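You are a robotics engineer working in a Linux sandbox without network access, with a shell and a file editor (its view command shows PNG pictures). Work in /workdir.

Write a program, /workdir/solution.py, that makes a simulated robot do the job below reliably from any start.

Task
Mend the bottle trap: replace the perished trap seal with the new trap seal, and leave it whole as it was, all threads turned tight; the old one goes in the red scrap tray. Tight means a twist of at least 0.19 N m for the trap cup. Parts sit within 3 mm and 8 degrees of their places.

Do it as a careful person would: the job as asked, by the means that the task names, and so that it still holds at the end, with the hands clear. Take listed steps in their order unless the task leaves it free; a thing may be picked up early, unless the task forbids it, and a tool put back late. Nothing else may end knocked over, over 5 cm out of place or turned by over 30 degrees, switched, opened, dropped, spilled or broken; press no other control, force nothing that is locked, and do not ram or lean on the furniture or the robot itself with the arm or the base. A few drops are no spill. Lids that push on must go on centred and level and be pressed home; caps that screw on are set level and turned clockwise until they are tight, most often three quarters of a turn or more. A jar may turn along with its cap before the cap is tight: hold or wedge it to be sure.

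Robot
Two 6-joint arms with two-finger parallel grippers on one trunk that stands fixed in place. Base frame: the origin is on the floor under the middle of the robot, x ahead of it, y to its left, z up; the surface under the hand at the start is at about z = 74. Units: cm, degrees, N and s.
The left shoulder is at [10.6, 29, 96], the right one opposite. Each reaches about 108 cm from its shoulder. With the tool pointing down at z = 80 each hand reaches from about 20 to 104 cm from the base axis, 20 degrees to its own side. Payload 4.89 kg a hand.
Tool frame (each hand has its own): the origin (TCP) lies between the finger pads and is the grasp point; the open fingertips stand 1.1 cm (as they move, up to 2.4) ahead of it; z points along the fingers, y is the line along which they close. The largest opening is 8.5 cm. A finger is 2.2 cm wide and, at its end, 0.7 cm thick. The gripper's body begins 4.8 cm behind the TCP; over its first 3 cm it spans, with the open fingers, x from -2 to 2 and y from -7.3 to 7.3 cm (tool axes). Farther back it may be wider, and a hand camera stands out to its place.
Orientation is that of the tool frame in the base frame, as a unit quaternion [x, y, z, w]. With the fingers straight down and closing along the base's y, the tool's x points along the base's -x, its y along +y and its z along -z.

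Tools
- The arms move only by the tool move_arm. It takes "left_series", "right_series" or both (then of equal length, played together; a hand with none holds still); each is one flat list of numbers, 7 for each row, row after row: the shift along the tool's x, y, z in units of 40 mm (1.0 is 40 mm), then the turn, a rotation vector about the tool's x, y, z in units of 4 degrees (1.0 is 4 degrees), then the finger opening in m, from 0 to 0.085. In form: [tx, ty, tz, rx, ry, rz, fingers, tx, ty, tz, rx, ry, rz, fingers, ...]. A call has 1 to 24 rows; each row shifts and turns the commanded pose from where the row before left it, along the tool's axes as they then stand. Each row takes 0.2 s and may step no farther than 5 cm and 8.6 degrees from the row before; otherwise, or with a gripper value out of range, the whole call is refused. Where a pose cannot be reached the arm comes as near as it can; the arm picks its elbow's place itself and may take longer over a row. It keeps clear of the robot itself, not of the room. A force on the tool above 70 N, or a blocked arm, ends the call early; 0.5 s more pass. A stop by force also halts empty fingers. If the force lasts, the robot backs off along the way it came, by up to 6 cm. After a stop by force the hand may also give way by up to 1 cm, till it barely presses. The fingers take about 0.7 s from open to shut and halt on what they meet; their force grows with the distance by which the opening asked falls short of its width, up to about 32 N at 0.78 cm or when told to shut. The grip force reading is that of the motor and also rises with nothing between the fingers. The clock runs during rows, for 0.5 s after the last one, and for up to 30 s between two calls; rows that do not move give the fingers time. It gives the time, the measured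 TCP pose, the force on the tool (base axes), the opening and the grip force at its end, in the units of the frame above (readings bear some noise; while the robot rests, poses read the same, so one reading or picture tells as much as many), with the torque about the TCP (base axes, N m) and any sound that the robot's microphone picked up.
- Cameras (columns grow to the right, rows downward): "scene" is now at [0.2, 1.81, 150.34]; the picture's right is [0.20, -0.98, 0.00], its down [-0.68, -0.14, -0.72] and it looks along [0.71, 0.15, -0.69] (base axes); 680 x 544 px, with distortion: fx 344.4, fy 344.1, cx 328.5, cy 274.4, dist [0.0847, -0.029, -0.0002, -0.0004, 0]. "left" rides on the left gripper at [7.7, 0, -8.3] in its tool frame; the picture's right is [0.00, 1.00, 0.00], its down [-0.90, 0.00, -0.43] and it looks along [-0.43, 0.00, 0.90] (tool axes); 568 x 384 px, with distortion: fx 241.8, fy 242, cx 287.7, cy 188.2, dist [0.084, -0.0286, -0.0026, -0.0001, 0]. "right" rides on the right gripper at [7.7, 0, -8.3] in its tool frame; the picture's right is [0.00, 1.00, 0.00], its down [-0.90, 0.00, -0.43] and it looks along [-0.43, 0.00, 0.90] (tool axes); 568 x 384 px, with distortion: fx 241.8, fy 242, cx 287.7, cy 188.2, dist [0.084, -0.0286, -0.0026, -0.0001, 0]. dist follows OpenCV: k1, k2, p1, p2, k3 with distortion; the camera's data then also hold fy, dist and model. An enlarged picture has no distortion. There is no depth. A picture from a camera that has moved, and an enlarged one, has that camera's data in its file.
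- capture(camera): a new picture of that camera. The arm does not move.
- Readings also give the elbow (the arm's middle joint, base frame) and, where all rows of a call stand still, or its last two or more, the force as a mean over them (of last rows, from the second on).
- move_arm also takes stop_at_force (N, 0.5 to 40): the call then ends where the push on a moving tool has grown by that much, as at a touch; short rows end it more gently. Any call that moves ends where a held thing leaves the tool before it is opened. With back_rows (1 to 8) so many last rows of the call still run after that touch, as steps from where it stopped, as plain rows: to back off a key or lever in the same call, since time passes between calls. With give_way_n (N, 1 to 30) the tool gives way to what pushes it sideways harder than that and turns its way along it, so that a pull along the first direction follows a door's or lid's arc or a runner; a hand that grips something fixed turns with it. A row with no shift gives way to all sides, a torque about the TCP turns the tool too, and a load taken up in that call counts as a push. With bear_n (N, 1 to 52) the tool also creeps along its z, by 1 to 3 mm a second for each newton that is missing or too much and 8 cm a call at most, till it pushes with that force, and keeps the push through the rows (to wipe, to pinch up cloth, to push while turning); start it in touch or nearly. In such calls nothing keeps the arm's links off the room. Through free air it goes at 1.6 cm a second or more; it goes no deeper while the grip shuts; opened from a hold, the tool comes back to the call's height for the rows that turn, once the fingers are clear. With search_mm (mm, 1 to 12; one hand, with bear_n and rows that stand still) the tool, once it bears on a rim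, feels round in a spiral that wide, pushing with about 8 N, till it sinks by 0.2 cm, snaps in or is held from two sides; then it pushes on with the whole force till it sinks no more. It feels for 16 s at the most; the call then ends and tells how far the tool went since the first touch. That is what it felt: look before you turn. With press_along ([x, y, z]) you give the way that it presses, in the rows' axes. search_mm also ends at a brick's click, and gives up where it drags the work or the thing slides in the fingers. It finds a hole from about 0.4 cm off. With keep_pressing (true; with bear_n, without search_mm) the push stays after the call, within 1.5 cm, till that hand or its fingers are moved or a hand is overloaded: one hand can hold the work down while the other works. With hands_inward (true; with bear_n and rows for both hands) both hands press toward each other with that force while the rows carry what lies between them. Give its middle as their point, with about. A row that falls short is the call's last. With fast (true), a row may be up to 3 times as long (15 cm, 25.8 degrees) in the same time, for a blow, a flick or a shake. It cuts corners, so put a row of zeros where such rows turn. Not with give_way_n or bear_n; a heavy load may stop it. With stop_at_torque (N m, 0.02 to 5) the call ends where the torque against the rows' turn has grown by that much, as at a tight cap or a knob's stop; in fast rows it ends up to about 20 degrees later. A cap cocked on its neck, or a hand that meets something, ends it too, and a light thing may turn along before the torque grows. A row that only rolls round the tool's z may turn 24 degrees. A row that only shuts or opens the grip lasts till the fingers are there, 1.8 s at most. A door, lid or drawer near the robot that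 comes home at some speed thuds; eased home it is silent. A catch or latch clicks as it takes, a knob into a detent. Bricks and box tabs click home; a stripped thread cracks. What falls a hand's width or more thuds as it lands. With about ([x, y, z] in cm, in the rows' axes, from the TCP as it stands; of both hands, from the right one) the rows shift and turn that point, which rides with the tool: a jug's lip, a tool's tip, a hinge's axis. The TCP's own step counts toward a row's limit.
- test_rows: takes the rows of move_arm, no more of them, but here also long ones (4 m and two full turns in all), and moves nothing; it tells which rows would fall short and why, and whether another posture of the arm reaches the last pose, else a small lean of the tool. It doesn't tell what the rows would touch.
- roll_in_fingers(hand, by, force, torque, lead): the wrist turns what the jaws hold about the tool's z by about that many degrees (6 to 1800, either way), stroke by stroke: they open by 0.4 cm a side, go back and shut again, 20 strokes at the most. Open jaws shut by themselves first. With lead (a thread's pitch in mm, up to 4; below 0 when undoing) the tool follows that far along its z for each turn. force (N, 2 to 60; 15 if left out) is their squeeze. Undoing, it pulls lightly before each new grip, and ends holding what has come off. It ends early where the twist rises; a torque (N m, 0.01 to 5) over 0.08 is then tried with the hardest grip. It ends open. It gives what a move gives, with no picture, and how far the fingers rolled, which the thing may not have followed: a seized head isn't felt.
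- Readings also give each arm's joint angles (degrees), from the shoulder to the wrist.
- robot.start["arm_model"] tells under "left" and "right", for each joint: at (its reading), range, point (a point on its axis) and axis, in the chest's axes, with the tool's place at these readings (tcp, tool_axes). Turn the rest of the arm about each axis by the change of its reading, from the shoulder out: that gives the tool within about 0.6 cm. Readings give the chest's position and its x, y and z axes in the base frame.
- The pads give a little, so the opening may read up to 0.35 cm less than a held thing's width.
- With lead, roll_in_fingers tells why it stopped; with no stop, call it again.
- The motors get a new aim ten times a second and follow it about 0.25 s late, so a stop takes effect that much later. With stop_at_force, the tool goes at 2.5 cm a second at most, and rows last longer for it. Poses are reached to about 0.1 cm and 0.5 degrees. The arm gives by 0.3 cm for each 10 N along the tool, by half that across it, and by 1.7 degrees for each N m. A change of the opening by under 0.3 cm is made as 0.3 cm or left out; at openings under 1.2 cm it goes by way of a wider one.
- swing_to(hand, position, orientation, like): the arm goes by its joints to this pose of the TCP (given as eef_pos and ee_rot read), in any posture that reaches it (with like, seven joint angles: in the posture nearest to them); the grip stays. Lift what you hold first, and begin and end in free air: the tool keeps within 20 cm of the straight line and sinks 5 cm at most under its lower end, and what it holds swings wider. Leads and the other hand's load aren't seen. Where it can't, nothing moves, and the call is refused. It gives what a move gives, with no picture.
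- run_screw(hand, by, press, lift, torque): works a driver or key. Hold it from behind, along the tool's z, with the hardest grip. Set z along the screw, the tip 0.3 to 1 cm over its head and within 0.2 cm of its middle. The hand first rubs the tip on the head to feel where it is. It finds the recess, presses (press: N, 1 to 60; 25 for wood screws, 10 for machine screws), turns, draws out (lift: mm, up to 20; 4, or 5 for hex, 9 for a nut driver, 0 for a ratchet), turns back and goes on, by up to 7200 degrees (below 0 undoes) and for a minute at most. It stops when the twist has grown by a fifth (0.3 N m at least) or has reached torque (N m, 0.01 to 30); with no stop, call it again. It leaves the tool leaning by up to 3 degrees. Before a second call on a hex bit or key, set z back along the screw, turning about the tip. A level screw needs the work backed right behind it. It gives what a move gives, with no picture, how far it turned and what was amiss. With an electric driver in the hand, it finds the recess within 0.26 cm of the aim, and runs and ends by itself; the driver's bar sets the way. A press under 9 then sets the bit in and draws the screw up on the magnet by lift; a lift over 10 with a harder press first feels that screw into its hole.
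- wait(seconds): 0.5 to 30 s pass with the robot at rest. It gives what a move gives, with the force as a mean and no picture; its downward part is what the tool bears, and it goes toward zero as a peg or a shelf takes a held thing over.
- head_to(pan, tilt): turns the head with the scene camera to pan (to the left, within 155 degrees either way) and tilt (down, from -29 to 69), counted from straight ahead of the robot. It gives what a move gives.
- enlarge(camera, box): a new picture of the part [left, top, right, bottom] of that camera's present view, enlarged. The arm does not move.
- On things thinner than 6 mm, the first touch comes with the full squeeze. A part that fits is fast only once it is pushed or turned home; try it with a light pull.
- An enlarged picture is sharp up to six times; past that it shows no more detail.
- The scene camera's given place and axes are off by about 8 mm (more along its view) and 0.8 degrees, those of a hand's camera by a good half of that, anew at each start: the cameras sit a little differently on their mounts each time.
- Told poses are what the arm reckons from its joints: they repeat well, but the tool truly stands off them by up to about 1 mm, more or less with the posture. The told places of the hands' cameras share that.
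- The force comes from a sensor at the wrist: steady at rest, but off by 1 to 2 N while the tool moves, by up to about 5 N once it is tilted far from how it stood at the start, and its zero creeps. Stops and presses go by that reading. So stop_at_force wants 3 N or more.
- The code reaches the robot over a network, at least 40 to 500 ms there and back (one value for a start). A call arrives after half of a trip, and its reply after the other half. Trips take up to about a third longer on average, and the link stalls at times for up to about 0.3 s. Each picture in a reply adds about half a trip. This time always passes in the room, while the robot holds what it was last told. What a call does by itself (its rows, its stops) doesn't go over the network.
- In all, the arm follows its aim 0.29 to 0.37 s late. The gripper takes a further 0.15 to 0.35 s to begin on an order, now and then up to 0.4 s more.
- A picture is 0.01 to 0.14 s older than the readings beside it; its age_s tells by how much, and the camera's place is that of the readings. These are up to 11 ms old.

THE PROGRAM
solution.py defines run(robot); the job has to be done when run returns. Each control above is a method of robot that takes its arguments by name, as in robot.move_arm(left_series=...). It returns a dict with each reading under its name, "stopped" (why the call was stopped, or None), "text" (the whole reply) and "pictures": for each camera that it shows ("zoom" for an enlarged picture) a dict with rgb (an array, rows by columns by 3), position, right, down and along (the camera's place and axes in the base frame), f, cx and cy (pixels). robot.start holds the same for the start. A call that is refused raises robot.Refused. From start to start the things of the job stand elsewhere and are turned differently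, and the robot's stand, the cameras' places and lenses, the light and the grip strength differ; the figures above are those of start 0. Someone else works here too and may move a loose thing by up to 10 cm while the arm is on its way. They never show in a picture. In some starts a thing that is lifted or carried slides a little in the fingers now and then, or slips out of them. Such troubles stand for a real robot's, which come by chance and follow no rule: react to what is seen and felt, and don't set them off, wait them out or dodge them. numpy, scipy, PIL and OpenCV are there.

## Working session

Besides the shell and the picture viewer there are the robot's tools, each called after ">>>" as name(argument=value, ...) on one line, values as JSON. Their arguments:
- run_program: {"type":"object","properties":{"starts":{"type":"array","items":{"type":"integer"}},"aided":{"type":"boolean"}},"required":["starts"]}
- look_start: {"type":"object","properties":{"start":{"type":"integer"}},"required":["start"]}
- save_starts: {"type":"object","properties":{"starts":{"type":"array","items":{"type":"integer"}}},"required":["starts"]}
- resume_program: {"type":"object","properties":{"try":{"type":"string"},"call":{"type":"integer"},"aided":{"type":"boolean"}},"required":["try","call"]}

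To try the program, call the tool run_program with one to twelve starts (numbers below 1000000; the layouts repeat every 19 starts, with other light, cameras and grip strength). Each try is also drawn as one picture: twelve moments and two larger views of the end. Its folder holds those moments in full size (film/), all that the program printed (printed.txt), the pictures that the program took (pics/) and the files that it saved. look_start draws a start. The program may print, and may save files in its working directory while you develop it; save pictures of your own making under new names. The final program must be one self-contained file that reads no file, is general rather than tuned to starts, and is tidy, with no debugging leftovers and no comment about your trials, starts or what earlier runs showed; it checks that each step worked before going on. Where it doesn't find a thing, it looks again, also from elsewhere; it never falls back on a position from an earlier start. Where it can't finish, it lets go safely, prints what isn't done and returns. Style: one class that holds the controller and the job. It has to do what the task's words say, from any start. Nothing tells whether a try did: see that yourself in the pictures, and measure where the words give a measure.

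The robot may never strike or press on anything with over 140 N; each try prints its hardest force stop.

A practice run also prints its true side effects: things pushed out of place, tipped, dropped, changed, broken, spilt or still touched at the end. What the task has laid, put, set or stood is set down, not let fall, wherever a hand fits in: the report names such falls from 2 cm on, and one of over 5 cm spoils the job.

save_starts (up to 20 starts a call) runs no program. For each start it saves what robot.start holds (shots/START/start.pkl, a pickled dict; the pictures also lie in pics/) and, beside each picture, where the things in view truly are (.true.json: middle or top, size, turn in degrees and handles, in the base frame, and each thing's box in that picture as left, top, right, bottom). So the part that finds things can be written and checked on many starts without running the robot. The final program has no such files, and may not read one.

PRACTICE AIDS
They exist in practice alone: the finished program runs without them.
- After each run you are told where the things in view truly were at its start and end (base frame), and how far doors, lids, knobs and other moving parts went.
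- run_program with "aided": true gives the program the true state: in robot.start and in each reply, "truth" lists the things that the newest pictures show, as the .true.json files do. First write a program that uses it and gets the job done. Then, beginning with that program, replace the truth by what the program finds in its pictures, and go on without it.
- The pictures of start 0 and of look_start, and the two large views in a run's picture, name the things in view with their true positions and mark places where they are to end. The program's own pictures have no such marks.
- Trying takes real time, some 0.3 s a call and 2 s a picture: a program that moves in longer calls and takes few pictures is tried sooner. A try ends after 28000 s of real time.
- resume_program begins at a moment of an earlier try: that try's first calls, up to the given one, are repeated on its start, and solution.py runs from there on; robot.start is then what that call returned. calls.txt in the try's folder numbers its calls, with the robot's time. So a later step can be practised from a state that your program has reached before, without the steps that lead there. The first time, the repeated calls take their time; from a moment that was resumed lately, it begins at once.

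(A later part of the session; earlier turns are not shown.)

```bash
cd /workdir; cat work/main.py
```

```text
"""Mends the bottle trap: cup and sieve off, old seal into the scrap tray, new seal on, sieve and cup back."""

from types import SimpleNamespace

import cv2
import numpy as np
from scipy.spatial.transform import Rotation


class Mender:
    """Controller and job. Lengths are in cm and angles in degrees; heights count from the table.

    The tool's attitude is a yaw about the vertical (0: camera on the robot's side) and a pitch about
    the line along which the fingers close (0: straight down).
    """

    REACH = 79.0        # of the stretched arm, from its shoulder joint to its wrist
    LOOK = 20.0         # height of the tool for close looks and for moves with an empty hand
    TIPS = 2.43         # how far nearly shut fingertips stand ahead of the tool's origin
    TUBE_TOP = 11.8     # the trap's bare tube
    CUP_TOP = 14.03     # the cup, screwed home
    PITCH = 0.3         # of the cup's thread
    TIGHT = 0.3         # N m, the twist that the cup is given
    NEAR = ((-8.0, 12.0), (-8.0, -12.0))
    FAR = ((-24.0, -25.0), (0.0, -32.0), (0.0, 32.0), (-24.0, 25.0))

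    def __init__(self, robot):
        self.robot, self.state = robot, robot.start
        self.hand, self.held, self.rows = None, None, []
        self.table, self.top = 74.0, self.CUP_TOP
        self.tint, self.bias = {}, np.zeros(2)
        self.axis, self.trap, self.clutter = None, [], np.zeros((0, 3))
        turns = range(0, 180, 10)
        seal = dict(forms=[(self.ring, 0.6, None)], sure=0.4, radius=2.35, height=0.8,
                    grip=2.88, aside=1.83, opening=3.0, widths=(0.5, 1.6, 1.6), carry=16.5)
        self.new_seal = self.part("new seal", "blue", **seal)
        self.old_seal = self.part("old seal", "dark", **seal)
        self.cup = self.part("cup", "grey", sure=0.62, radius=2.85, height=6.6, seat=15.0,
                             forms=[(self.disc(2.55), 6.6, None)] + [(self.block(3.3, 1.9, a), 4.8, a) for a in turns],
                             grip=4.2, aside=0.0, opening=8.5, widths=(5.0, 5.5, 6.0), carry=21.5)
        self.sieve = self.part("sieve", "grey", sure=0.58, radius=2.35, height=3.9, seat=13.5,
                               forms=[(self.disc(2.2), 3.0, None)],
                               grip=2.9, aside=0.0, opening=7.0, widths=(3.5, 4.2, 5.0), carry=18.0)
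        self.tray = self.part("scrap tray", "red", sure=0.5, height=2.5,
                              forms=[(self.block(6.5, 5.0, a), 1.8, a) for a in turns])

    @staticmethod
    def part(name, colour, **facts):
        """A loose thing.

        forms: its outlines from above, each with its height and its turn (None if round); sure: the
        least match that counts; grip, aside, opening: the tool's height, its offset and its opening to
        take the part from the table; widths: least width held, most when upright, most of all; carry:
        the tool's height that takes it over the trap; seat: its top when it is set on the trap.
        """
        return SimpleNamespace(name=name, colour=colour, place=None, turn=None, **facts)

    # ---------------------------------------------------------------- the arm

    def use(self, hand):
        self.hand = hand
        self.pos, self.rot = self.reading("eef_pos"), Rotation.from_quat(self.reading("ee_rot"))
        self.yaw, self.pitch, self.opening = 0.0, 0.0, min(self.width(), 8.5)
        self.resync(1.0)

    def reading(self, name):
        return np.array(self.state[f"{self.hand}_{name}"], float)

    def width(self):
        return float(self.reading("width"))

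    def height(self):
        return self.reading("eef_pos")[2] - self.table

    def at(self, xy, height):
        return np.array([xy[0], xy[1], self.table + height])

    @staticmethod
    def attitude(yaw, pitch=0.0):
        return Rotation.from_euler("yz", [180.0 - pitch, yaw], degrees=True)

    @staticmethod
    def toward(angle):
        return np.array([np.cos(np.radians(angle)), np.sin(np.radians(angle))])

    def shoulder(self, hand):
        return np.array(self.robot.start["chest position"]) + self.robot.start["arm_model"][hand]["point"][0]

    def heading(self, xy):
        """The yaw in the middle of the wrist's range at a place."""
        out = np.array(xy[:2]) - self.shoulder(self.hand)[:2]
        offset = np.arcsin(13.3 / max(np.linalg.norm(out), 14.0))
        return np.degrees(np.arctan2(out[1], out[0]) + (offset if self.hand == "left" else -offset))

    def stretch(self, pos, yaw=0.0, pitch=0.0, hand=None):
        """How far the arm has to stretch for a pose."""
        wrist = pos - 24.2 * self.attitude(yaw, pitch).as_matrix()[:, 2] - self.shoulder(hand or self.hand)
        level = np.sqrt(max(wrist[0] ** 2 + wrist[1] ** 2 - 13.3 ** 2, 1.0))
        tilt = np.radians(abs(pitch))
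        return np.hypot(level - 10.0 * np.cos(tilt), wrist[2] - 10.0 * np.sin(tilt))

    def in_reach(self, pos, yaw=0.0, pitch=0.0):
        """The position itself, or else the nearest one toward the shoulder that the tool can take."""
        home = np.append(self.shoulder(self.hand)[:2], pos[2])
        while self.stretch(pos, yaw, pitch) > self.REACH:
            pos = pos + 0.01 * (home - pos)
        return pos

    def resync(self, share):
        """Moves the tracked command by a share of the way to the measured pose."""
        self.pos = self.pos + share * (self.reading("eef_pos") - self.pos)
        error = (self.rot.inv() * Rotation.from_quat(self.reading("ee_rot"))).as_rotvec()
        self.rot = self.rot * Rotation.from_rotvec(share * error)
        _, side, down = self.rot.as_matrix().T
        heading = self.heading(self.pos)
        yaw = heading + (np.degrees(np.arctan2(-side[0], side[1])) - heading + 180.0) % 360.0 - 180.0
        pitch = np.degrees(np.arctan2(down[:2] @ self.toward(yaw), -down[2]))
        self.yaw = yaw if abs(yaw - self.yaw) > 0.7 else self.yaw
        self.pitch = pitch if abs(pitch - self.pitch) > 2.5 else self.pitch

    def aim(self, pos, yaw=None, pitch=None, step=4.0, turn=7.0):
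        """Adds the rows of a straight move to those waiting to be played."""
        start = np.array([*self.pos, self.yaw, self.pitch])
        end = np.array([*pos, self.yaw if yaw is None else yaw, self.pitch if pitch is None else pitch])
        count = int(np.ceil(max(np.linalg.norm((end - start)[:3]) / step, np.linalg.norm((end - start)[3:]) / turn, 1.0)))
        for pose in np.linspace(start, end, count + 1)[1:]:
            rot = self.attitude(*pose[3:])
            shift, twist = self.rot.inv().apply(pose[:3] - self.pos), (self.rot.inv() * rot).as_rotvec(degrees=True)
            self.rows.append([*shift / 4.0, *twist / 4.0, self.opening / 100.0])
            self.pos, self.rot, self.yaw, self.pitch = pose[:3], rot, *pose[3:]

    def play(self, **options):
        """Plays the waiting rows and tells why they were stopped, if they were."""
        rows, self.rows = self.rows, []
        for first in range(0, len(rows), 24):
            series = [round(float(value), 6) for row in rows[first:first + 24] for value in row]
            self.state = self.robot.move_arm(**{f"{self.hand}_series": series}, **options)
            if self.state["stopped"]:
                break
        stop = self.state["stopped"]
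        astray = np.linalg.norm(self.reading("eef_pos") - self.pos) > 1.5 and "bear_n" not in options
        if stop or astray or "bear_n" in options:
            self.resync(1.0)
        elif not options and np.linalg.norm(self.reading("force")) < 2.5:
            self.resync(0.4)
        if (stop and ("limit" in stop or "blocked" in stop)) or (astray and not stop):
            raise RuntimeError(f"the arm did not get where it was sent ({stop or 'out of reach'})")
        return stop

    def move(self, pos, yaw=None, pitch=None, step=4.0, **options):
        """A straight move. It goes on if a held thing shifts or slips, and tells of any other stop."""
        for _ in range(4):
            self.aim(pos, yaw, pitch, step)
            stop = self.play(**options)
            if not stop or "left the tool" not in stop:
                break
        return stop

    def roll(self, pos, yaw, rise=0.0, turn=20.0, **options):
        """Turns the upright tool on the spot, rising as it turns."""
        self.aim(pos)
        self.aim(pos + [0.0, 0.0, rise], yaw, turn=turn)
        return self.play(**options)

    def fingers(self, opening):
        self.opening = opening
        self.rows.append([0.0] * 6 + [opening / 100.0])
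        self.play()
        return self.width()

    def search(self):
        """Lets the held part feel its way onto the trap."""
        self.rows.append([0.0] * 6 + [self.opening / 100.0])
        self.play(bear_n=5, search_mm=6)

    def holds(self):
        """Whether the part that was taken is still between the fingers."""
        if self.held and self.opening == 0.0 and self.width() < self.held.widths[0]:
            print(f"The {self.held.name} slipped from the fingers.")
            self.held.place, self.held = self.pos[:2], None
        return self.held is not None

    def headroom(self, way, least):
        """The lowest height, from the least up, at which the hand clears what stands along a way of (x, y, yaw, pitch)."""
        for level in (least, max(least, 26.0)):
            if all(self.clearance(self.clutter, self.at(pose, level), *pose[2:], self.opening) > 1.0 for pose in way):
                return level
        return 32.0

    def travel(self, pos, yaw, pitch=0.0, height=LOOK):
        """Rises, crosses over and comes down to a pose. Tells False, and stays high, if the load is lost."""
        loaded = self.held is not None
        for _ in range(4):
            if np.linalg.norm((pos - self.pos)[:2]) > 1.0 or abs(yaw - self.yaw) + abs(pitch - self.pitch) > 5.0:
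                level = self.headroom(np.linspace([*self.pos[:2], self.yaw, self.pitch], [*pos[:2], yaw, pitch], 7), height)
                start, end = (self.at(p, max(level, p[2] - self.table)) for p in (self.pos, pos))
                self.aim(self.in_reach(start, self.yaw, self.pitch), step=2.0 if loaded else 4.0)
                self.aim(self.pos)
                self.aim(self.in_reach(end, yaw, pitch), yaw, pitch)
                self.aim(self.pos)
            self.aim(self.in_reach(pos, yaw, pitch), yaw, pitch)
            stop = self.play()
            if loaded and not self.holds():
                self.move(self.in_reach(self.at(self.pos, 26.0), self.yaw, self.pitch))
                return False
            if not stop:
                return True
        raise RuntimeError(f"the arm was stopped again and again ({stop})")

    # ---------------------------------------------------------------- the pictures

    @staticmethod
    def disc(radius):
        return lambda x, y: np.hypot(x, y) - radius

    @staticmethod
    def ring(x, y):
        return np.abs(np.hypot(x, y) - 2.03) - 0.35

    def block(self, half_length, half_width, turn):
        c, s = self.toward(turn)
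        return lambda x, y: np.maximum(np.abs(c * x + s * y) - half_length, np.abs(c * y - s * x) - half_width)

    @staticmethod
    def grid(centre, span, cell):
        steps = np.arange(-round(span / cell), round(span / cell) + 1) * cell
        return np.stack(np.meshgrid(centre[0] + steps, centre[1] + steps, indexing="ij"), -1)

    @staticmethod
    def project(view, points):
        local = (points - view["position"]) @ np.array([view["right"], view["down"], view["along"]]).T
        x, y = np.moveaxis(np.clip(local[..., :2] / np.maximum(local[..., 2:], 0.1), -2.0, 2.0), -1, 0)
        k1, k2, p1, p2 = view["dist"][:4]
        r2 = np.minimum(x * x + y * y, 2.5)
        gain = 1.0 + k1 * r2 + k2 * r2 * r2
        return np.stack([view["cx"] + view["f"] * (x * gain + 2.0 * p1 * x * y + p2 * (r2 + 2.0 * x * x)),
                         view["cy"] + view["fy"] * (y * gain + 2.0 * p2 * x * y + p1 * (r2 + 2.0 * y * y))], -1)

    def overhead(self, view, mask, grid, height, unseen=np.nan):
        """A mask of a picture, laid out on a level grid."""
        points = np.dstack([grid, np.full(grid.shape[:2], self.table + height)])
        return cv2.remap(mask, self.project(view, points).astype(np.float32), None, cv2.INTER_LINEAR, borderValue=unseen)

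    def view(self, camera):
        """A picture with soft masks of its colours, which are judged against the table's own."""
        view = dict(self.robot.capture(camera=camera)["pictures"][camera])
        rgb = view["rgb"] if camera == "scene" else view["rgb"][:int(view["cy"] + 0.12 * view["f"])]
        r, g, b = (np.log(c + 6.0) for c in cv2.split(cv2.GaussianBlur(rgb.astype(np.float32), (0, 0), 0.8)))
        cool, red = 0.9 * (b - r), r - g
        if camera not in self.tint:
            self.tint[camera] = [np.nanmedian(self.overhead(view, c, self.grid((62.0, 0.0), 28.0, 1.0), 0.0)) for c in (cool, red)]
        cool, red = cool - self.tint[camera][0], red - self.tint[camera][1]

        def ramp(value, low, high):
            return np.clip((value - low) / (high - low), 0.0, 1.0)

        def dip(value):
            return cv2.morphologyEx(value, cv2.MORPH_BLACKHAT, cv2.getStructuringElement(cv2.MORPH_ELLIPSE, (23, 23)))

        view["light"] = g - np.median(g)
        view["red"] = ramp(red, 0.3, 0.7)
        view["blue"] = ramp(cool, 0.3, 0.6) if camera == "scene" else ramp(cool, 0.52, 0.8)
        view["slate"] = ramp(cool, 0.24, 0.38) - ramp(cool, 0.52, 0.8)
        view["grey"] = ramp(cool, 0.06, 0.15) * (1.0 - ramp(cool, 0.25, 0.33) * ramp(-view["light"], -0.2, 0.0))
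        view["dark"] = np.maximum(ramp(dip(r), 0.15, 0.45), dip(view["red"])) * (1.0 - ramp(cool, 0.2, 0.35))
        view["table"] = 1.0 - ramp(cool, 0.07, 0.19) - view["red"]
        return view

    def match(self, view, inside, outside, forms, centre, span, cell=0.1):
        """For each form, how well and where its outline parts the one mask from the other."""
        band = max(0.4, 2.0 * cell)
        margin = round(9.0 / cell)
        patch, grid = self.grid((0.0, 0.0), margin * cell, cell), self.grid(centre, span + margin * cell, cell)
        maps = {h: [self.overhead(view, mask, grid, h, 0.5) for mask in (inside, outside)] for h in {form[1] for form in forms}}
        found = []
        for outline, height, _ in forms:
            depth = outline(patch[..., 0], patch[..., 1])
            edge = (depth * np.exp(-0.5 * (depth / band) ** 2)).astype(np.float32)
            kernels = np.maximum(-edge, 0.0), np.maximum(edge, 0.0)
            score = sum(cv2.matchTemplate(m, k / k.sum(), cv2.TM_CCORR) for m, k in zip(maps[height], kernels)) - 1.0
            i, j = np.unravel_index(score.argmax(), score.shape)
            found.append([score[i, j], *grid[i + margin, j + margin]])
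        return np.array(found)

    def spot(self, view, part, centre, span, cell=0.1):
        """Matches a part's forms in a picture; things known to be something else don't count for or against it."""
< truncated lines 288-514 >
....0) if turn is None else heading + turn
        self.travel(self.at(self.axis, height), yaw, height=height)
        self.fingers(opening)

    def probe(self):
        """Feels how high the trap stands, which tells what is on it."""
        self.over_trap(2.0)
        if not self.move(self.at(self.axis, self.TUBE_TOP + self.TIPS - 1.0), step=0.4, stop_at_force=3):
            raise RuntimeError("the trap is not where it was found")
        self.top = self.height() - self.TIPS
        self.move(self.at(self.axis, max(self.LOOK, self.top + 4.5)))
        return self.top

    def press_seal(self, turn=None):
        """Presses down beside the tube and tells how high above its seat a seal stands, None if there is none."""
        self.over_trap(3.7, turn)
        met = self.move(self.at(self.axis, 11.3), step=0.5, stop_at_force=12)
        proud = self.height() - 11.9
        self.move(self.at(self.axis, self.LOOK))
        return proud if met and proud > -0.4 else None

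    # ---------------------------------------------------------------- handling parts on the table

    def back_out(self, distance):
        """Draws the tool back along its own axis."""
        pos = self.pos - distance * self.attitude(self.yaw, self.pitch).as_matrix()[:, 2]
        self.move(self.in_reach(pos, self.yaw, self.pitch))

    def approach(self, pos, yaw, pitch, clear, height=LOOK):
        """Travels to a point on the tool's axis that lies clear of a pose."""
        return self.travel(pos - clear * self.attitude(yaw, pitch).as_matrix()[:, 2], yaw, pitch, height)

    def grip(self, part, pos, yaw, pitch):
        """Comes in on a part and shuts the fingers; backs out again if they don't get it."""
        self.approach(pos, yaw, pitch, 11.0)
        self.fingers(part.opening)
        if self.move(pos, step=0.6, stop_at_force=4):
            self.back_out(0.3)
        there = np.linalg.norm(self.pos - pos) < 1.3
        if there and part.aside:
            there = self.spot(self.view(self.hand), part, part.place, 1.2)[0, 0] > 0.1
        if there and part.widths[0] < self.fingers(0.0) < part.widths[2]:
            self.held = part
            return True
        print(f"The {part.name} was not where it had been seen.")
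        self.fingers(part.opening)
        self.back_out(max(11.0 - np.linalg.norm(self.pos - pos), 1.0))
        return False

    def lower(self, pos, yaw, pitch):
        """Carries the held part to a pose and lowers it till it touches; tells whether it is still held."""
        if not self.travel(pos + [0.0, 0.0, 3.5], yaw, pitch, self.held.carry):
            return False
        self.move(pos - [0.0, 0.0, 1.5], step=0.35, stop_at_force=4)
        if self.holds():
            return True
        self.back_out(11.0)
        return False

    def release(self):
        part, self.held = self.held, None
        self.fingers(min(self.width() + (2.0 if self.opening else 1.6), 8.5))
        self.back_out(part.height + 4.0)

    def set_aside(self):
        """Sets the held part down on a free place; tells whether it got there."""
        part = self.held
        place, yaw = self.free_place(part, [self.pitch])
        aside = part.aside if self.opening == 0.0 else 0.0
        part.place, part.turn = place, None
        if not self.lower(self.at(place + aside * self.toward(yaw + 90.0), part.grip), yaw, self.pitch):
            return False
        self.release()
        return True

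    def tip_over(self, lying, quarters):
        """Turns the held cup or sieve by quarter turns on a free place; a lying one stays caged by the fingers."""
        part = self.held
        place, yaw = self.free_place(part, (-45.0, 45.0))
        part.place = place

        def pose(pitch, lift=0.0):
            middle = self.at(place, (part.radius - 0.15 if lying else part.height / 2.0) + lift)
            return middle - self.attitude(yaw, pitch).as_matrix()[:, 2], yaw, pitch

        if not self.lower(self.at(place, part.grip), yaw, self.pitch):
            return
        for _ in range(quarters):
            self.held = None
            self.fingers(part.widths[2] + 0.3)
            self.move(*pose(0.0, 0.3))
            self.move(*pose(45.0))
            self.fingers(0.0)
            self.held, lying = part, not lying
            for pitch in (45.0, 0.0, -45.0):
                self.move(*pose(pitch, 3.0))
            if not self.holds():
                self.move(self.at(self.pos, 12.0))
                return
            self.move(*pose(-45.0, -1.0), step=0.3, stop_at_force=4)
        self.release()

    def pick(self, part):
        """Takes a part from the table, the right way up and with the tool upright."""
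        missed = 0
        for _ in range(12):
            part.place = None if missed % 3 == 2 else part.place
            self.locate(part)
            lying = part.turn is not None
            yaws = part.turn + 180.0 * np.arange(-2, 2) if lying else None
            if not self.grip(part, *self.plan(part.place, part.grip, part.opening, part.aside, yaws, but=part)):
                missed += 1
            elif self.pitch:
                self.back_out(8.0)
                if self.holds():
                    self.set_aside()
            elif lying or self.width() > part.widths[1]:
                print(f"The {part.name} is not the right way up.")
                self.tip_over(lying, 1 if lying else 2)
            else:
                return
        raise RuntimeError(f"the {part.name} could not be picked up")

    # ---------------------------------------------------------------- the steps of the job

    def unscrew(self):
        """Undoes the cup stroke by stroke till it comes up under a light pull."""
        height, heading = self.top - 2.4, self.heading(self.axis)
        self.over_trap(8.5, -110.0)
        self.move(self.at(self.axis, height), step=1.0, stop_at_force=5)
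        for _ in range(10):
            self.roll(self.at(self.axis, height), heading - 110.0)
            if self.fingers(0.0) < self.cup.widths[0]:
                break
            rise = self.PITCH * 220.0 / 360.0
            self.roll(self.at(self.axis, height), heading + 110.0, rise)
            height += rise
            if not self.move(self.at(self.axis, height + 1.0), step=0.3, stop_at_force=6):
                self.held = self.cup
                return
            self.move(self.at(self.axis, height))
            self.fingers(6.8)
        self.fingers(8.5)

    def lift_sieve(self):
        self.over_trap(6.0)
        self.move(self.at(self.axis, self.top - 1.0), step=1.0, stop_at_force=5)
        if self.fingers(0.0) > self.sieve.widths[0]:
            self.held = self.sieve
        else:
            self.fingers(6.0)

    def take_off(self, part):
        """Takes the cup or the sieve off the trap and sets it aside."""
        loosen, below = (self.unscrew, self.sieve.seat) if part is self.cup else (self.lift_sieve, self.TUBE_TOP)
        parked = False
        for _ in range(5):
            if self.top < below + 0.3:
                if not parked:
                    self.locate(part)
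                return
            part.place = None
            loosen()
            parked = self.holds() and self.set_aside()
            self.probe()
        raise RuntimeError(f"the {part.name} does not come off")

    def pull_seal(self, seal, turn):
        """Draws a seal off the tube. Set down on the tube's rim on the way, it slides deep between the fingers."""
        self.over_trap(6.0, turn)
        self.move(self.at(self.axis, 11.05), step=1.0, stop_at_force=8)
        self.fingers(3.5)
        self.aim(self.at(self.axis, 15.5), step=4.6)
        self.aim(self.at(self.axis, 14.3))
        self.play()
        self.move(self.at(self.axis, 12.9), step=0.4, stop_at_force=25)
        self.move(self.at(self.axis, seal.carry))
        self.held = seal

    def bin_seal(self):
        """Sets the held seal down in the tray; if the tray has gone from under it, it is found anew."""
        for _ in range(3):
            aside = self.old_seal.aside if self.opening == 0.0 else 0.0
            pos, yaw, pitch = self.plan(self.tray.place, 3.1, 5.6, aside)
            if not self.lower(pos, yaw, pitch):
                return
            if self.height() < 4.0 and self.spot(self.view(self.hand), self.tray, self.tray.place, 1.5)[:, 0].max() > 0.2:
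                break
            print("The scrap tray was not where it had been seen.")
            self.back_out(8.0)
            self.locate(self.tray)
        self.old_seal.place = self.tray.place
        self.release()

    def seal_in_tray(self):
        pos, yaw, pitch = self.plan(self.tray.place, 13.0, self.opening)
        self.travel(pos, yaw, pitch, 13.0 if np.linalg.norm((self.pos - pos)[:2]) < 8.0 else self.LOOK)
        view = self.view(self.hand)
        trays = self.spot(view, self.tray, self.tray.place, 10.0)
        form = trays[:, 0].argmax()
        score, *place = self.spot(view, self.old_seal, trays[form, 1:], 7.0)[0]
        return trays[form, 0] > 0.4 and score > 0.4 and self.tray.forms[form][0](*(place - trays[form, 1:])) < -2.0

    def scrap_old_seal(self):
        for attempt in range(5):
            if attempt == 0 or self.press_seal() is not None:
                self.locate(self.tray)
                self.pull_seal(self.old_seal, 90.0 * (attempt % 2))
            else:
                self.pick(self.old_seal)
            self.bin_seal()
            if self.seal_in_tray():
                return
            print("The old seal is not in the tray yet.")
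        raise RuntimeError("the old seal does not get into the tray")

    def fit_new_seal(self):
        """Hangs the new seal over the tube by its wall, lets it slide down and presses it home."""
        seal, heading = self.new_seal, self.heading(self.axis)
        for attempt in range(6):
            self.pick(seal)
            yaw = np.clip(self.yaw, heading - 135.0, heading + 135.0)
            if self.travel(self.at(self.axis + seal.aside * self.toward(yaw + 90.0), 14.9), yaw, height=seal.carry):
                self.search()
            placed = self.holds()
            if placed and self.height() > 14.45:
                print("The new seal did not find the tube.")
                self.set_aside()
                continue
            self.held = None
            self.fingers(2.2)
            proud = self.press_seal()
            if proud is not None and proud > 0.2:
                proud = self.press_seal(self.yaw - heading - np.copysign(90.0, self.yaw - heading))
            if proud is not None:
                seal.place = None
                if placed and proud <= 0.2:
                    return
                print("The new seal has to be set on again.")
                self.pull_seal(seal, 90.0 * (attempt % 2))
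                self.set_aside()
        raise RuntimeError("the new seal does not go on")

    def put_on(self, part):
        """Sets the sieve on the trap, or the cup over the sieve."""
        seat, heading = part.seat - part.height + part.grip, self.heading(self.axis)
        for _ in range(6):
            if part is self.cup and self.top < self.sieve.seat - 0.3:
                self.put_on(self.sieve)
            below = self.top
            self.pick(part)
            yaw = np.clip(self.yaw, heading - 135.0, heading + 135.0)
            if self.travel(self.at(self.axis, part.carry - 1.0), yaw, height=part.carry):
                self.move(self.at(self.axis, seat - 1.0), step=0.4, stop_at_force=4)
                if self.holds() and self.height() > seat + 0.3:
                    self.search()
            placed = self.holds()
            if placed:
                self.release()
            if self.probe() > below + 0.3:
                part.place = None
                if self.top < part.seat + 0.25 and (placed or part is self.cup):
                    return
                print(f"The {part.name} has to be set on again.")
                self.take_off(part)
        raise RuntimeError(f"the {part.name} does not go on")

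    def tighten(self):
        """Screws the cup down, in small steps once it resists, and tells whether it ended tight and home."""
        height, heading = self.top - 2.4, self.heading(self.axis)
        twist, wary = 0.0, 0
        self.over_trap(8.5, 110.0)
        self.move(self.at(self.axis, height), step=1.0, stop_at_force=5)
        for _ in range(10):
            self.roll(self.at(self.axis, height), heading + 110.0)
            zero = self.reading("torque")[2]
            self.fingers(0.0)
            for _ in range(30):
                turn = -3.0 if wary else heading - 110.0 - self.yaw
                self.roll(self.at(self.axis, height), self.yaw + turn, self.PITCH * turn / 360.0, 7.0, stop_at_torque=0.5 if wary else 0.15)
                height = max(self.pos[2] - self.table, self.CUP_TOP - 2.5)
                twist = self.reading("torque")[2] - zero
                wary = 4 if abs(twist) > 0.07 else max(wary - 1, 0)
                if twist > self.TIGHT or self.yaw < heading - (140.0 if wary else 100.0):
                    break
            self.fingers(6.8)
            if twist > self.TIGHT:
                break
        return self.probe() < self.CUP_TOP + 0.25 and twist > self.TIGHT

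    def screw_on_cup(self):
        for _ in range(3):
            self.put_on(self.cup)
            if self.tighten():
                return
            print("The cup did not screw home.")
            self.take_off(self.cup)
        raise RuntimeError("the cup does not screw home")

    def let_go(self):
        """Sets down what is held, opens the fingers and lifts the hand clear."""
        try:
            if self.holds():
                self.set_aside()
        finally:
            self.held = None
            self.fingers(min(self.width() + 2.0, 8.5))
            self.move(self.in_reach(self.at(self.pos, max(self.height(), 28.0))), pitch=0.0)

    def run(self):
        steps = [("find the trap", self.find_trap),
                 ("take the cup off", lambda: self.take_off(self.cup)),
                 ("take the sieve off", lambda: self.take_off(self.sieve)),
                 ("put the old seal in the scrap tray", self.scrap_old_seal),
                 ("fit the new seal", self.fit_new_seal),
                 ("put the sieve back", lambda: self.put_on(self.sieve)),
                 ("screw the cup on tight", self.screw_on_cup)]
        try:
            while steps:
                steps[0][1]()
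                steps.pop(0)
            print("The trap is mended.")
        except (RuntimeError, self.robot.Refused) as trouble:
            print(f"Stopped: {trouble}. Not done: {', '.join(name for name, _ in steps)}.")
        try:
            if self.hand:
                self.let_go()
        except (RuntimeError, self.robot.Refused) as trouble:
            print(f"The hand could not be taken clear: {trouble}.")


def run(robot):
    Mender(robot).run()
```

```bash
cd /workdir; cat work/dbg.py; cat work/mk.sh; cat work/an.py; ls runs | tail -20
```

```text
# ---- development tail
import time as _time, traceback as _tb
_log = open('log.txt', 'w')
def _p(*a):
    _log.write(' '.join(str(x) for x in a) + '\n'); _log.flush()
_print = print
def print(*a):
    _print(*a); _p('PRINT', *a)
np.set_printoptions(precision=2, suppress=True, linewidth=200)
def _fmt(v):
    if isinstance(v, SimpleNamespace): return v.name
    if isinstance(v, (float, np.floating)): return '%.2f' % v
    if isinstance(v, (tuple, list)): return '(' + ' '.join(_fmt(x) for x in v[:4]) + ')' if not (v and isinstance(v[0], dict)) else 'views'
    return str(v)
def _wrap(name, extra=None):
    f = getattr(Mender, name)
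    def g(self, *a, **k):
        try:
            r = f(self, *a, **k)
        except Exception:
            _p('EXC in', name); raise
        _p('%6.1f' % self.state['t'], name, *[_fmt(x) for x in a], '->', _fmt(r), extra(self, *a) if extra else '')
        return r
    setattr(Mender, name, g)
_st = lambda s, *a: 'h %.2f w %.2f ff %.1f yaw %.0f' % (s.height(), s.width(), s.reading('finger_force'), s.yaw)
for _n in ('probe', 'press_seal', 'plan', 'free_place', 'guesses', 'seal_in_tray', 'tighten'): _wrap(_n)
for _n in ('search', 'grip', 'lower', 'unscrew', 'lift_sieve', 'pull_seal'): _wrap(_n, _st)
_wrap('sight', lambda s, p, g: '%s %s bias %s' % (p.place, p.turn, s.bias))
_wrap('find_trap', lambda s: '%s axis %s table %.2f clutter %d pipe %s tray %s seal %s' % (s.hand, s.axis, s.table, len(s.clutter), s.trap[2][-8:].mean(0)[:2] - s.axis, s.tray.place, s.new_seal.place))
_spot = Mender.spot
def _spot2(self, view, part, centre, span, cell=0.1):
    r = _spot(self, view, part, centre, span, cell); k = r[:, 0].argmax()
    if cell == 0.1: _p('         spot', part.name, r[k], part.forms[k][2], 'first %.2f' % r[0, 0], 'rest %.2f' % r[1:, 0].max(initial=0))
    return r
Mender.spot = _spot2
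_play = Mender.play
def _play2(self, **o):
    try:
        return _play(self, **o)
    finally:
        s = self.state['stopped']
        if 'heard' in self.state['text']: _p('   HEARD', self.state['t'], [x for x in self.state['text'].split('\n') if 'heard' in x])
        if s and 'as much as' not in s and 'torque grew' not in s: _p('   STOP', self.state['t'], s[:100], self.width())
        if s and 'torque grew' in s: _p('   torque stop', self.state['t'], self.reading('torque'), self.reading('force'))
Mender.play = _play2
_truth = {}
def _grab(self):
    for t in self.robot.capture(camera=self.hand).get('truth', []):
        _truth[t['name']] = t
_view = Mender.view
def _view2(self, camera):
    robot = self.robot
    class R:
        def capture(_, camera):
            r = robot.capture(camera=camera)
            for t in r.get('truth', []): _truth[t['name']] = t
            return r
    self.robot = R()
    try: return _view(self, camera)
    finally: self.robot = robot
Mender.view = _view2
_names = {'cup': 'trap cup', 'sieve': 'hair sieve', 'new seal': 'new trap seal', 'old seal': 'perished trap seal', 'scrap tray': 'red scrap tray'}
def _t(part):
    t = _truth.get(_names[part.name], {})
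    return np.array(t.get('centre') or t.get('top') or [np.nan] * 3), t.get('tilt')
def _after(name, fn):
    f = getattr(Mender, name)
    def g(self, *a, **k):
        r = f(self, *a, **k); fn(self, r, *a); return r
    setattr(Mender, name, g)
_after('sight', lambda s, r, p, g: r and _p('   ERR', p.name, p.place - _t(p)[0][:2], 'z', _t(p)[0][2], 'tilt', _t(p)[1]))
def _seat(s, p):
    _truth.pop(_names[p.name], None); _grab(s); _p('   SEAT', p.name, _t(p)[0] - [*s.axis, 74], 'tilt', _t(p)[1])
_after('fit_new_seal', lambda s, r: _seat(s, s.new_seal))
_after('put_on', lambda s, r, p: p is s.sieve and _seat(s, p))
_after('tighten', lambda s, r: _seat(s, s.cup))
_after('fingers', lambda s, r, o: o == 3.7 and _p('   empty', r, s.reading('finger_force')))
#!/bin/bash
# mk.sh [extra tails]: development build
cd /workdir/work; cat main.py dbg.py "$@" > ../solution.py; python -m py_compile ../solution.py; rm -rf ../__pycache__
import sys,glob,re
keys=sys.argv[2] if len(sys.argv)>2 else 'PRINT|EXC|SEAT|HEARD|Traceback'
for d in sorted(glob.glob(f'/workdir/runs/{int(sys.argv[1]):03d}_*'),key=lambda d:int(d.split('start')[1])):
    print('==',d.split('/')[-1])
    for l in open(d+'/log.txt'):
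        if re.search(keys,l): print('  ',l.rstrip()[:170])
042_start17
042_start3
042_start4
042_start8
042_start9
043_start2
044_start13
044_start5
045_start0
045_start12
045_start14
045_start15
045_start17
045_start18
045_start3
045_start4
045_start6
045_start7
045_start8
045_start9
```

```bash
cd /workdir; sed -n 286,516p work/main.py
```

```text
        """Matches a part's forms in a picture; things known to be something else don't count for or against it."""
        inside = view[part.colour].copy()
        if part.colour == "grey":
            for body in self.bodies(part):
                hull = cv2.convexHull(self.project(view, body).astype(np.int32))
                cv2.fillConvexPoly(inside, hull, 0.5)
                cv2.polylines(inside, [hull], True, 0.5, 9)
        outside = 1.0 - inside
        if part.colour in ("blue", "dark"):
            outside = np.minimum(outside, 1.0 - view["grey"] * (view["light"] > 0.0))
        return self.match(view, inside, outside, part.forms, centre, span, cell)

    def look_round(self, xy, least, spread):
        """Three pictures from over a place, at yaws spread about the middle of the wrist's range."""
        yaws = self.heading(xy) + np.array([-spread, 0.0, spread])
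        yaws = yaws if self.yaw < yaws[1] else yaws[::-1]
        level = self.headroom([(*xy, yaw, 0.0) for yaw in np.linspace(yaws[0], yaws[2], 7)], least)
        self.travel(self.at(xy, level), yaws[0], height=least)
        pos, views = self.in_reach(self.at(xy, level)), []
        for yaw in yaws:
            self.roll(pos, yaw)
            views.append(dict(self.view(self.hand), yaw=yaw))
        return views

    def slots(self, views, places):
        """The way that the sieve's slots run, if they face up: then it lies on its side."""
        slopes = [np.gradient(self.overhead(view, view["light"], self.grid(place, 1.3, 0.1), 3.4, 0.0), 0.1)
                  for view, place in zip(views, places)]
        grain = np.array([(x + 1j * y) ** 2 for x, y in slopes])
        lined = abs(grain.mean()) ** 1.5 > 0.2 * abs(grain).mean()
        return np.degrees(np.angle(grain.mean())) / 2.0 + 90.0 if lined else None

    def sight(self, part, guess):
        """Looks for a part near a place and notes where it is. Turning the wrist cancels the camera's mounting error."""
        for _ in range(3):
            views = self.look_round(guess, max(self.LOOK, part.forms[0][1] + 12.0), 110.0)
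            found = np.array([self.spot(view, part, guess, 11.0) for view in views])
            form = found[..., 0].clip(0.3).sum(0).argmax()
            scores, places = found[:, form, 0], found[:, form, 1:]
            if scores.max() < part.sure:
                return False
            good = (scores > 0.6 * scores.max()) & (np.linalg.norm(places - places[scores.argmax()], axis=1) < 3.0)
            views = [view for view, use in zip(views, good) if use]
            terms = [np.hstack([np.eye(2), self.attitude(view["yaw"]).as_matrix()[:2, :2]]) for view in views]
            terms.append(np.hstack([np.zeros((2, 2)), 0.15 * np.eye(2)]))
            solved = np.linalg.lstsq(np.vstack(terms), np.append(places[good], 0.15 * self.bias), rcond=None)[0]
            shift, guess = np.linalg.norm(solved[:2] - guess), solved[:2]
            if shift < 2.5:
                break
        if good.all():
            self.bias = solved[2:]
        part.place, part.turn = guess, self.slots(views, places[good]) if part is self.sieve else part.forms[form][2]
        return True

    def survey(self, offsets=NEAR):
        """Pictures of the table from high above, taken at places round the trap."""
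        return [view for offset in offsets for view in self.look_round(self.axis + offset, 31.0, 70.0)]

    def guesses(self, part, views):
        """The places where a part may be in the pictures of a survey, likeliest first."""
        found = [max(self.spot(view, part, view["position"], 45.0, 0.25), key=lambda match: match[0]) for view in views]
        places = []
        for score, *place in sorted(found, key=lambda match: -match[0]):
            if score > 0.3 and all(np.linalg.norm(place - other) > 5.0 for other in places):
                places.append(np.array(place))
        return places

    def locate(self, part):
        """Finds a part: where it was last, else round the trap, else farther out."""
        if part.place is not None and self.sight(part, part.place):
            return
        for offsets in (self.NEAR, self.FAR):
            if any(self.sight(part, guess) for guess in self.guesses(part, self.survey(offsets))):
                return
        raise RuntimeError(f"the {part.name} is not to be seen")

    # ---------------------------------------------------------------- room for the hand

    def posts(self, centre, radius, heights):
        return np.array([self.at(centre + radius * self.toward(a), h) for a in range(0, 360, 30) for h in heights])

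    def frame(self, centre, half_length, half_width, turn, height):
        along, across = self.toward(turn), self.toward(turn + 90.0)
        edge = [(a, b) for a in np.linspace(-1, 1, 11) for b in np.linspace(-1, 1, 11) if max(abs(a), abs(b)) == 1]
        return np.array([self.at(centre + a * half_length * along + b * half_width * across, height) for a, b in edge])

    def bodies(self, but=None):
        """Points on the surfaces of the trap and of the loose things, one set for each convex body."""
        bodies = self.trap + ([self.posts(self.axis, 1.7 if self.top < 13.0 else 2.4, (9.0, self.top))] if self.trap else [])
        for part in (self.cup, self.sieve, self.new_seal, self.old_seal):
            if part is not but and part is not self.held and part.place is not None:
                bodies.append(self.posts(part.place, part.radius, np.linspace(0.0, part.height, 3)))
        return bodies

    def obstacles(self, but=None):
        rim = [] if self.tray.place is None else [self.frame(self.tray.place, 6.5, 5.0, self.tray.turn, self.tray.height)]
        return np.vstack([self.clutter, *rim, *self.bodies(but)])

    def clearance(self, points, pos, yaw, pitch, opening):
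        """The gap between points and the hand, with the way that it comes by along its own axis."""
        x, y, z = ((points - pos) @ self.attitude(yaw, pitch).as_matrix()).T
        fingers, links = (-1.1, 1.1, opening / 2.0 + 1.0, 2.4), (-2.0, 2.0, min(opening / 2.0 + 3.4, 7.3), -1.4)
        knuckles, body, camera, wrist = (-2.0, 2.0, 7.3, -6.0), (-5.7, 3.8, 3.8, -10.0), (0.0, 9.9, 1.8, -8.3), (-7.0, 7.0, 7.0, -18.0)
        low, high, half, front = np.array([fingers, links, knuckles, body, camera, wrist]).T[..., None]
        gaps = np.array([np.maximum(low - x, x - high), np.abs(y) - half, z - front])
        return (np.linalg.norm(gaps.clip(0.0), axis=0) + gaps.max(0).clip(None, 0.0)).min(initial=99.0)

    def plan(self, place, height, opening, aside=0.0, yaws=None, pitches=(0.0, 15.0, -15.0, 30.0, -30.0, 42.0), but=None):
        """The pose at a place that leaves the hand room and is in reach, upright and little turned if it can be."""
        points, heading, best = self.obstacles(but), self.heading(place), (-np.inf, None)
        points = points[np.linalg.norm(points[:, :2] - place, axis=1) < 35.0]
        for yaw in heading + np.arange(-135.0, 136.0, 15.0) if yaws is None else yaws:
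            for pitch in pitches:
                pos = self.at(place + aside * self.toward(yaw + 90.0), height)
                if aside:
                    pos[:2] -= 1.5 * np.sin(np.radians(pitch)) * self.toward(yaw)
                over = pos - 5.0 * self.attitude(yaw, pitch).as_matrix()[:, 2]
                if abs(yaw - heading) < 150.0 and max(self.stretch(p, yaw, pitch) for p in (pos, over)) < self.REACH:
                    merit = min(self.clearance(points, pos, yaw, pitch, opening), 2.0) - 0.002 * abs(yaw - self.yaw)
                    merit -= 1.8 + 0.02 * abs(pitch) if pitch else 0.0
                    best = max(best, (merit, (pos, yaw, pitch)), key=lambda option: option[0])
        if best[1] is None:
            raise RuntimeError("a thing lies out of the arm's reach")
        return best[1]

    def free_place(self, part, pitches):
        """A bare place on the table near the trap, and a yaw with room for the hand there at the given pitches."""
        points, best = self.obstacles(part), (-np.inf, None, None)
        for radius in (13.0, 16.0, 20.0, 25.0, 30.0):
            for place in (self.axis + radius * self.toward(angle) for angle in range(0, 360, 20)):
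                bare = self.bare[np.linalg.norm(self.floor - place, axis=-1) < 7.0]
                room = np.linalg.norm(points[:, :2] - place, axis=1).min()
                if bare.mean() < 0.9 or room < 5.0 or self.stretch(self.at(place, part.carry)) > self.REACH - 2.0:
                    continue
                near = points[np.linalg.norm(points[:, :2] - place, axis=1) < 35.0]
                for yaw in self.heading(place) + np.arange(-120.0, 121.0, 30.0):
                    pos = self.at(place, part.grip)
                    if all(self.stretch(pos, yaw, pitch) < self.REACH - 2.0 for pitch in pitches):
                        gap = min(self.clearance(near, pos, yaw, pitch, part.opening) for pitch in pitches)
                        merit = min(gap, 4.0) + 0.5 * min(room, 10.0) - 0.15 * radius - 0.01 * abs(yaw - self.yaw)
                        best = max(best, (merit, place, yaw), key=lambda option: option[0])
        if best[1] is None:
            raise RuntimeError("there is no free place on the table")
        return best[1:]

    # ---------------------------------------------------------------- getting to know the scene

    def choose_hand(self):
        """Finds the trap and the tray from the head, takes the hand that reaches them best and parks the other."""
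        plates = [(self.block(4.5, 5.5, a), 0.6, a) for a in range(0, 180, 15)]
        for pan in (None, 0.0, 25.0, -25.0):
            if pan is not None:
                self.park_hand("left")
                self.park_hand("right")
                self.state = self.robot.head_to(pan=pan, tilt=45.0)
            view = self.view("scene")
            found = self.match(view, view["slate"], view["table"], plates, (68.0, 0.0), 45.0, 0.5)
            if found[:, 0].max() > 0.3:
                break
        else:
            raise RuntimeError("the trap is not to be seen")
        self.axis = found[found[:, 0].argmax(), 1:]
        needs = [(self.axis, 22.0, 0.0)]
        for part, slack, cell in ((self.tray, 6.0, 0.5), (self.new_seal, 2.0, 0.25)):
            score, *place = max(self.spot(view, part, self.axis, 40.0, cell), key=lambda match: match[0])
            if score > 0.25:
                needs.append((place, 5.0, slack))
        hands = sorted(("left", "right"), key=lambda hand: max(self.stretch(self.at(p, h), hand=hand) - s for p, h, s in needs))
        self.park_hand(hands[1])
        self.use(hands[0])

    def park_hand(self, hand):
        self.use(hand)
        self.move(np.array([42.0, 50.0 if hand == "left" else -50.0, self.table + 38.0]), 0.0, 0.0)

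    def map_table(self, views):
        """Notes where the table is bare. Whatever else stands on it is taken to rise steeply from its foot."""
        self.floor = self.grid(self.axis, 45.0, 1.0)
        masks = [view["table"] * (view["light"] > -0.45) + view["red"] + view["blue"] for view in views]
        seen = np.array([self.overhead(view, mask, self.floor, 0.0) for view, mask in zip(views, masks)])
        self.bare = cv2.medianBlur((seen > 0.7).any(0).astype(np.uint8), 3) > 0
        self.bare |= np.linalg.norm(self.floor - self.axis, axis=-1) < 9.0
        rise = (3.0 * cv2.distanceTransform((~self.bare).astype(np.uint8), cv2.DIST_L2, 5) - 2.0).clip(0.0, 27.0)
        taken = ~self.bare & np.isfinite(seen).any(0)
        self.clutter = np.column_stack([self.floor[taken], self.table + rise[taken]])

    def model_trap(self, views):
        """Finds how the trap's plate and its side pipe are turned."""
        turns = np.arange(0.0, 360.0, 5.0)
        plates = [(self.block(4.5, 5.5, a), 0.6, a) for a in turns[:36]]
        plate = turns[sum(self.match(v, v["slate"], v["table"], plates, self.axis, 1.5, 0.25)[:, 0] for v in views).argmax()]
        spokes = np.array([[self.axis + r * self.toward(a) for r in np.arange(6.0, 11.0, 0.5)] for a in turns])
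        grey = sum(self.overhead(v, v["grey"], spokes, 5.6, 0.0).mean(1) for v in views)
        pipe = turns[sum(np.roll(grey, k) for k in range(-2, 3)).argmax()]
        section = [(2.1 * c * self.toward(pipe + 90.0), 5.1 + 2.1 * s) for c, s in map(self.toward, range(0, 360, 45))]
        self.trap = [self.frame(self.axis, 4.5, 5.5, plate, 0.8), self.posts(self.axis, 2.9, (1.0, 3.0, 6.0, 9.0)),
                     np.array([self.at(self.axis + r * self.toward(pipe) + side, h) for r in np.arange(2.5, 12.0) for side, h in section])]

    def find_trap(self):
        """Finds the trap's axis and height by sight and then by touch."""
        self.choose_hand()
        views = self.survey()
        lid = self.part("cup", "grey", sure=0.5, forms=[(self.disc(2.55), self.CUP_TOP, None)])
        if not self.sight(lid, self.axis):
            raise RuntimeError("the trap's cup is not to be seen")
        self.axis = lid.place
        self.table += self.probe() - self.CUP_TOP
        self.top = self.CUP_TOP
        self.fingers(8.5)
        for yaw in self.heading(self.axis) + np.array([0.0, -90.0]):
            self.roll(self.pos, yaw)
            self.move(self.at(self.axis, self.top - 2.4), step=1.0, stop_at_force=5)
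            if not self.cup.widths[0] < self.fingers(0.0) < self.cup.widths[2]:
                raise RuntimeError("the trap's cup is not where it was seen")
            side = self.toward(yaw + 90.0)
            self.axis = self.axis + side * (side @ (self.reading("eef_pos")[:2] - self.axis))
            self.fingers(7.5)
        self.map_table(views)
        self.model_trap(views)
        for part in (self.tray, self.new_seal):
            for place in self.guesses(part, views)[:1]:
                found = [self.spot(view, part, place, 2.0, 0.25)[:, 0] for view in views]
                part.place, part.turn = place, part.forms[sum(found).argmax()][2]

    def over_trap(self, opening, turn=None):
        """Brings the open hand over the trap, at a given turn from the middle of the wrist's range or much as it is."""
        heading, height = self.heading(self.axis), np.clip(self.height(), self.LOOK, 26.0)
        yaw = np.clip(self.yaw, heading - 120.0, heading + 120.0) if turn is None else heading + turn
        self.travel(self.at(self.axis, height), yaw, height=height)
        self.fingers(opening)
```

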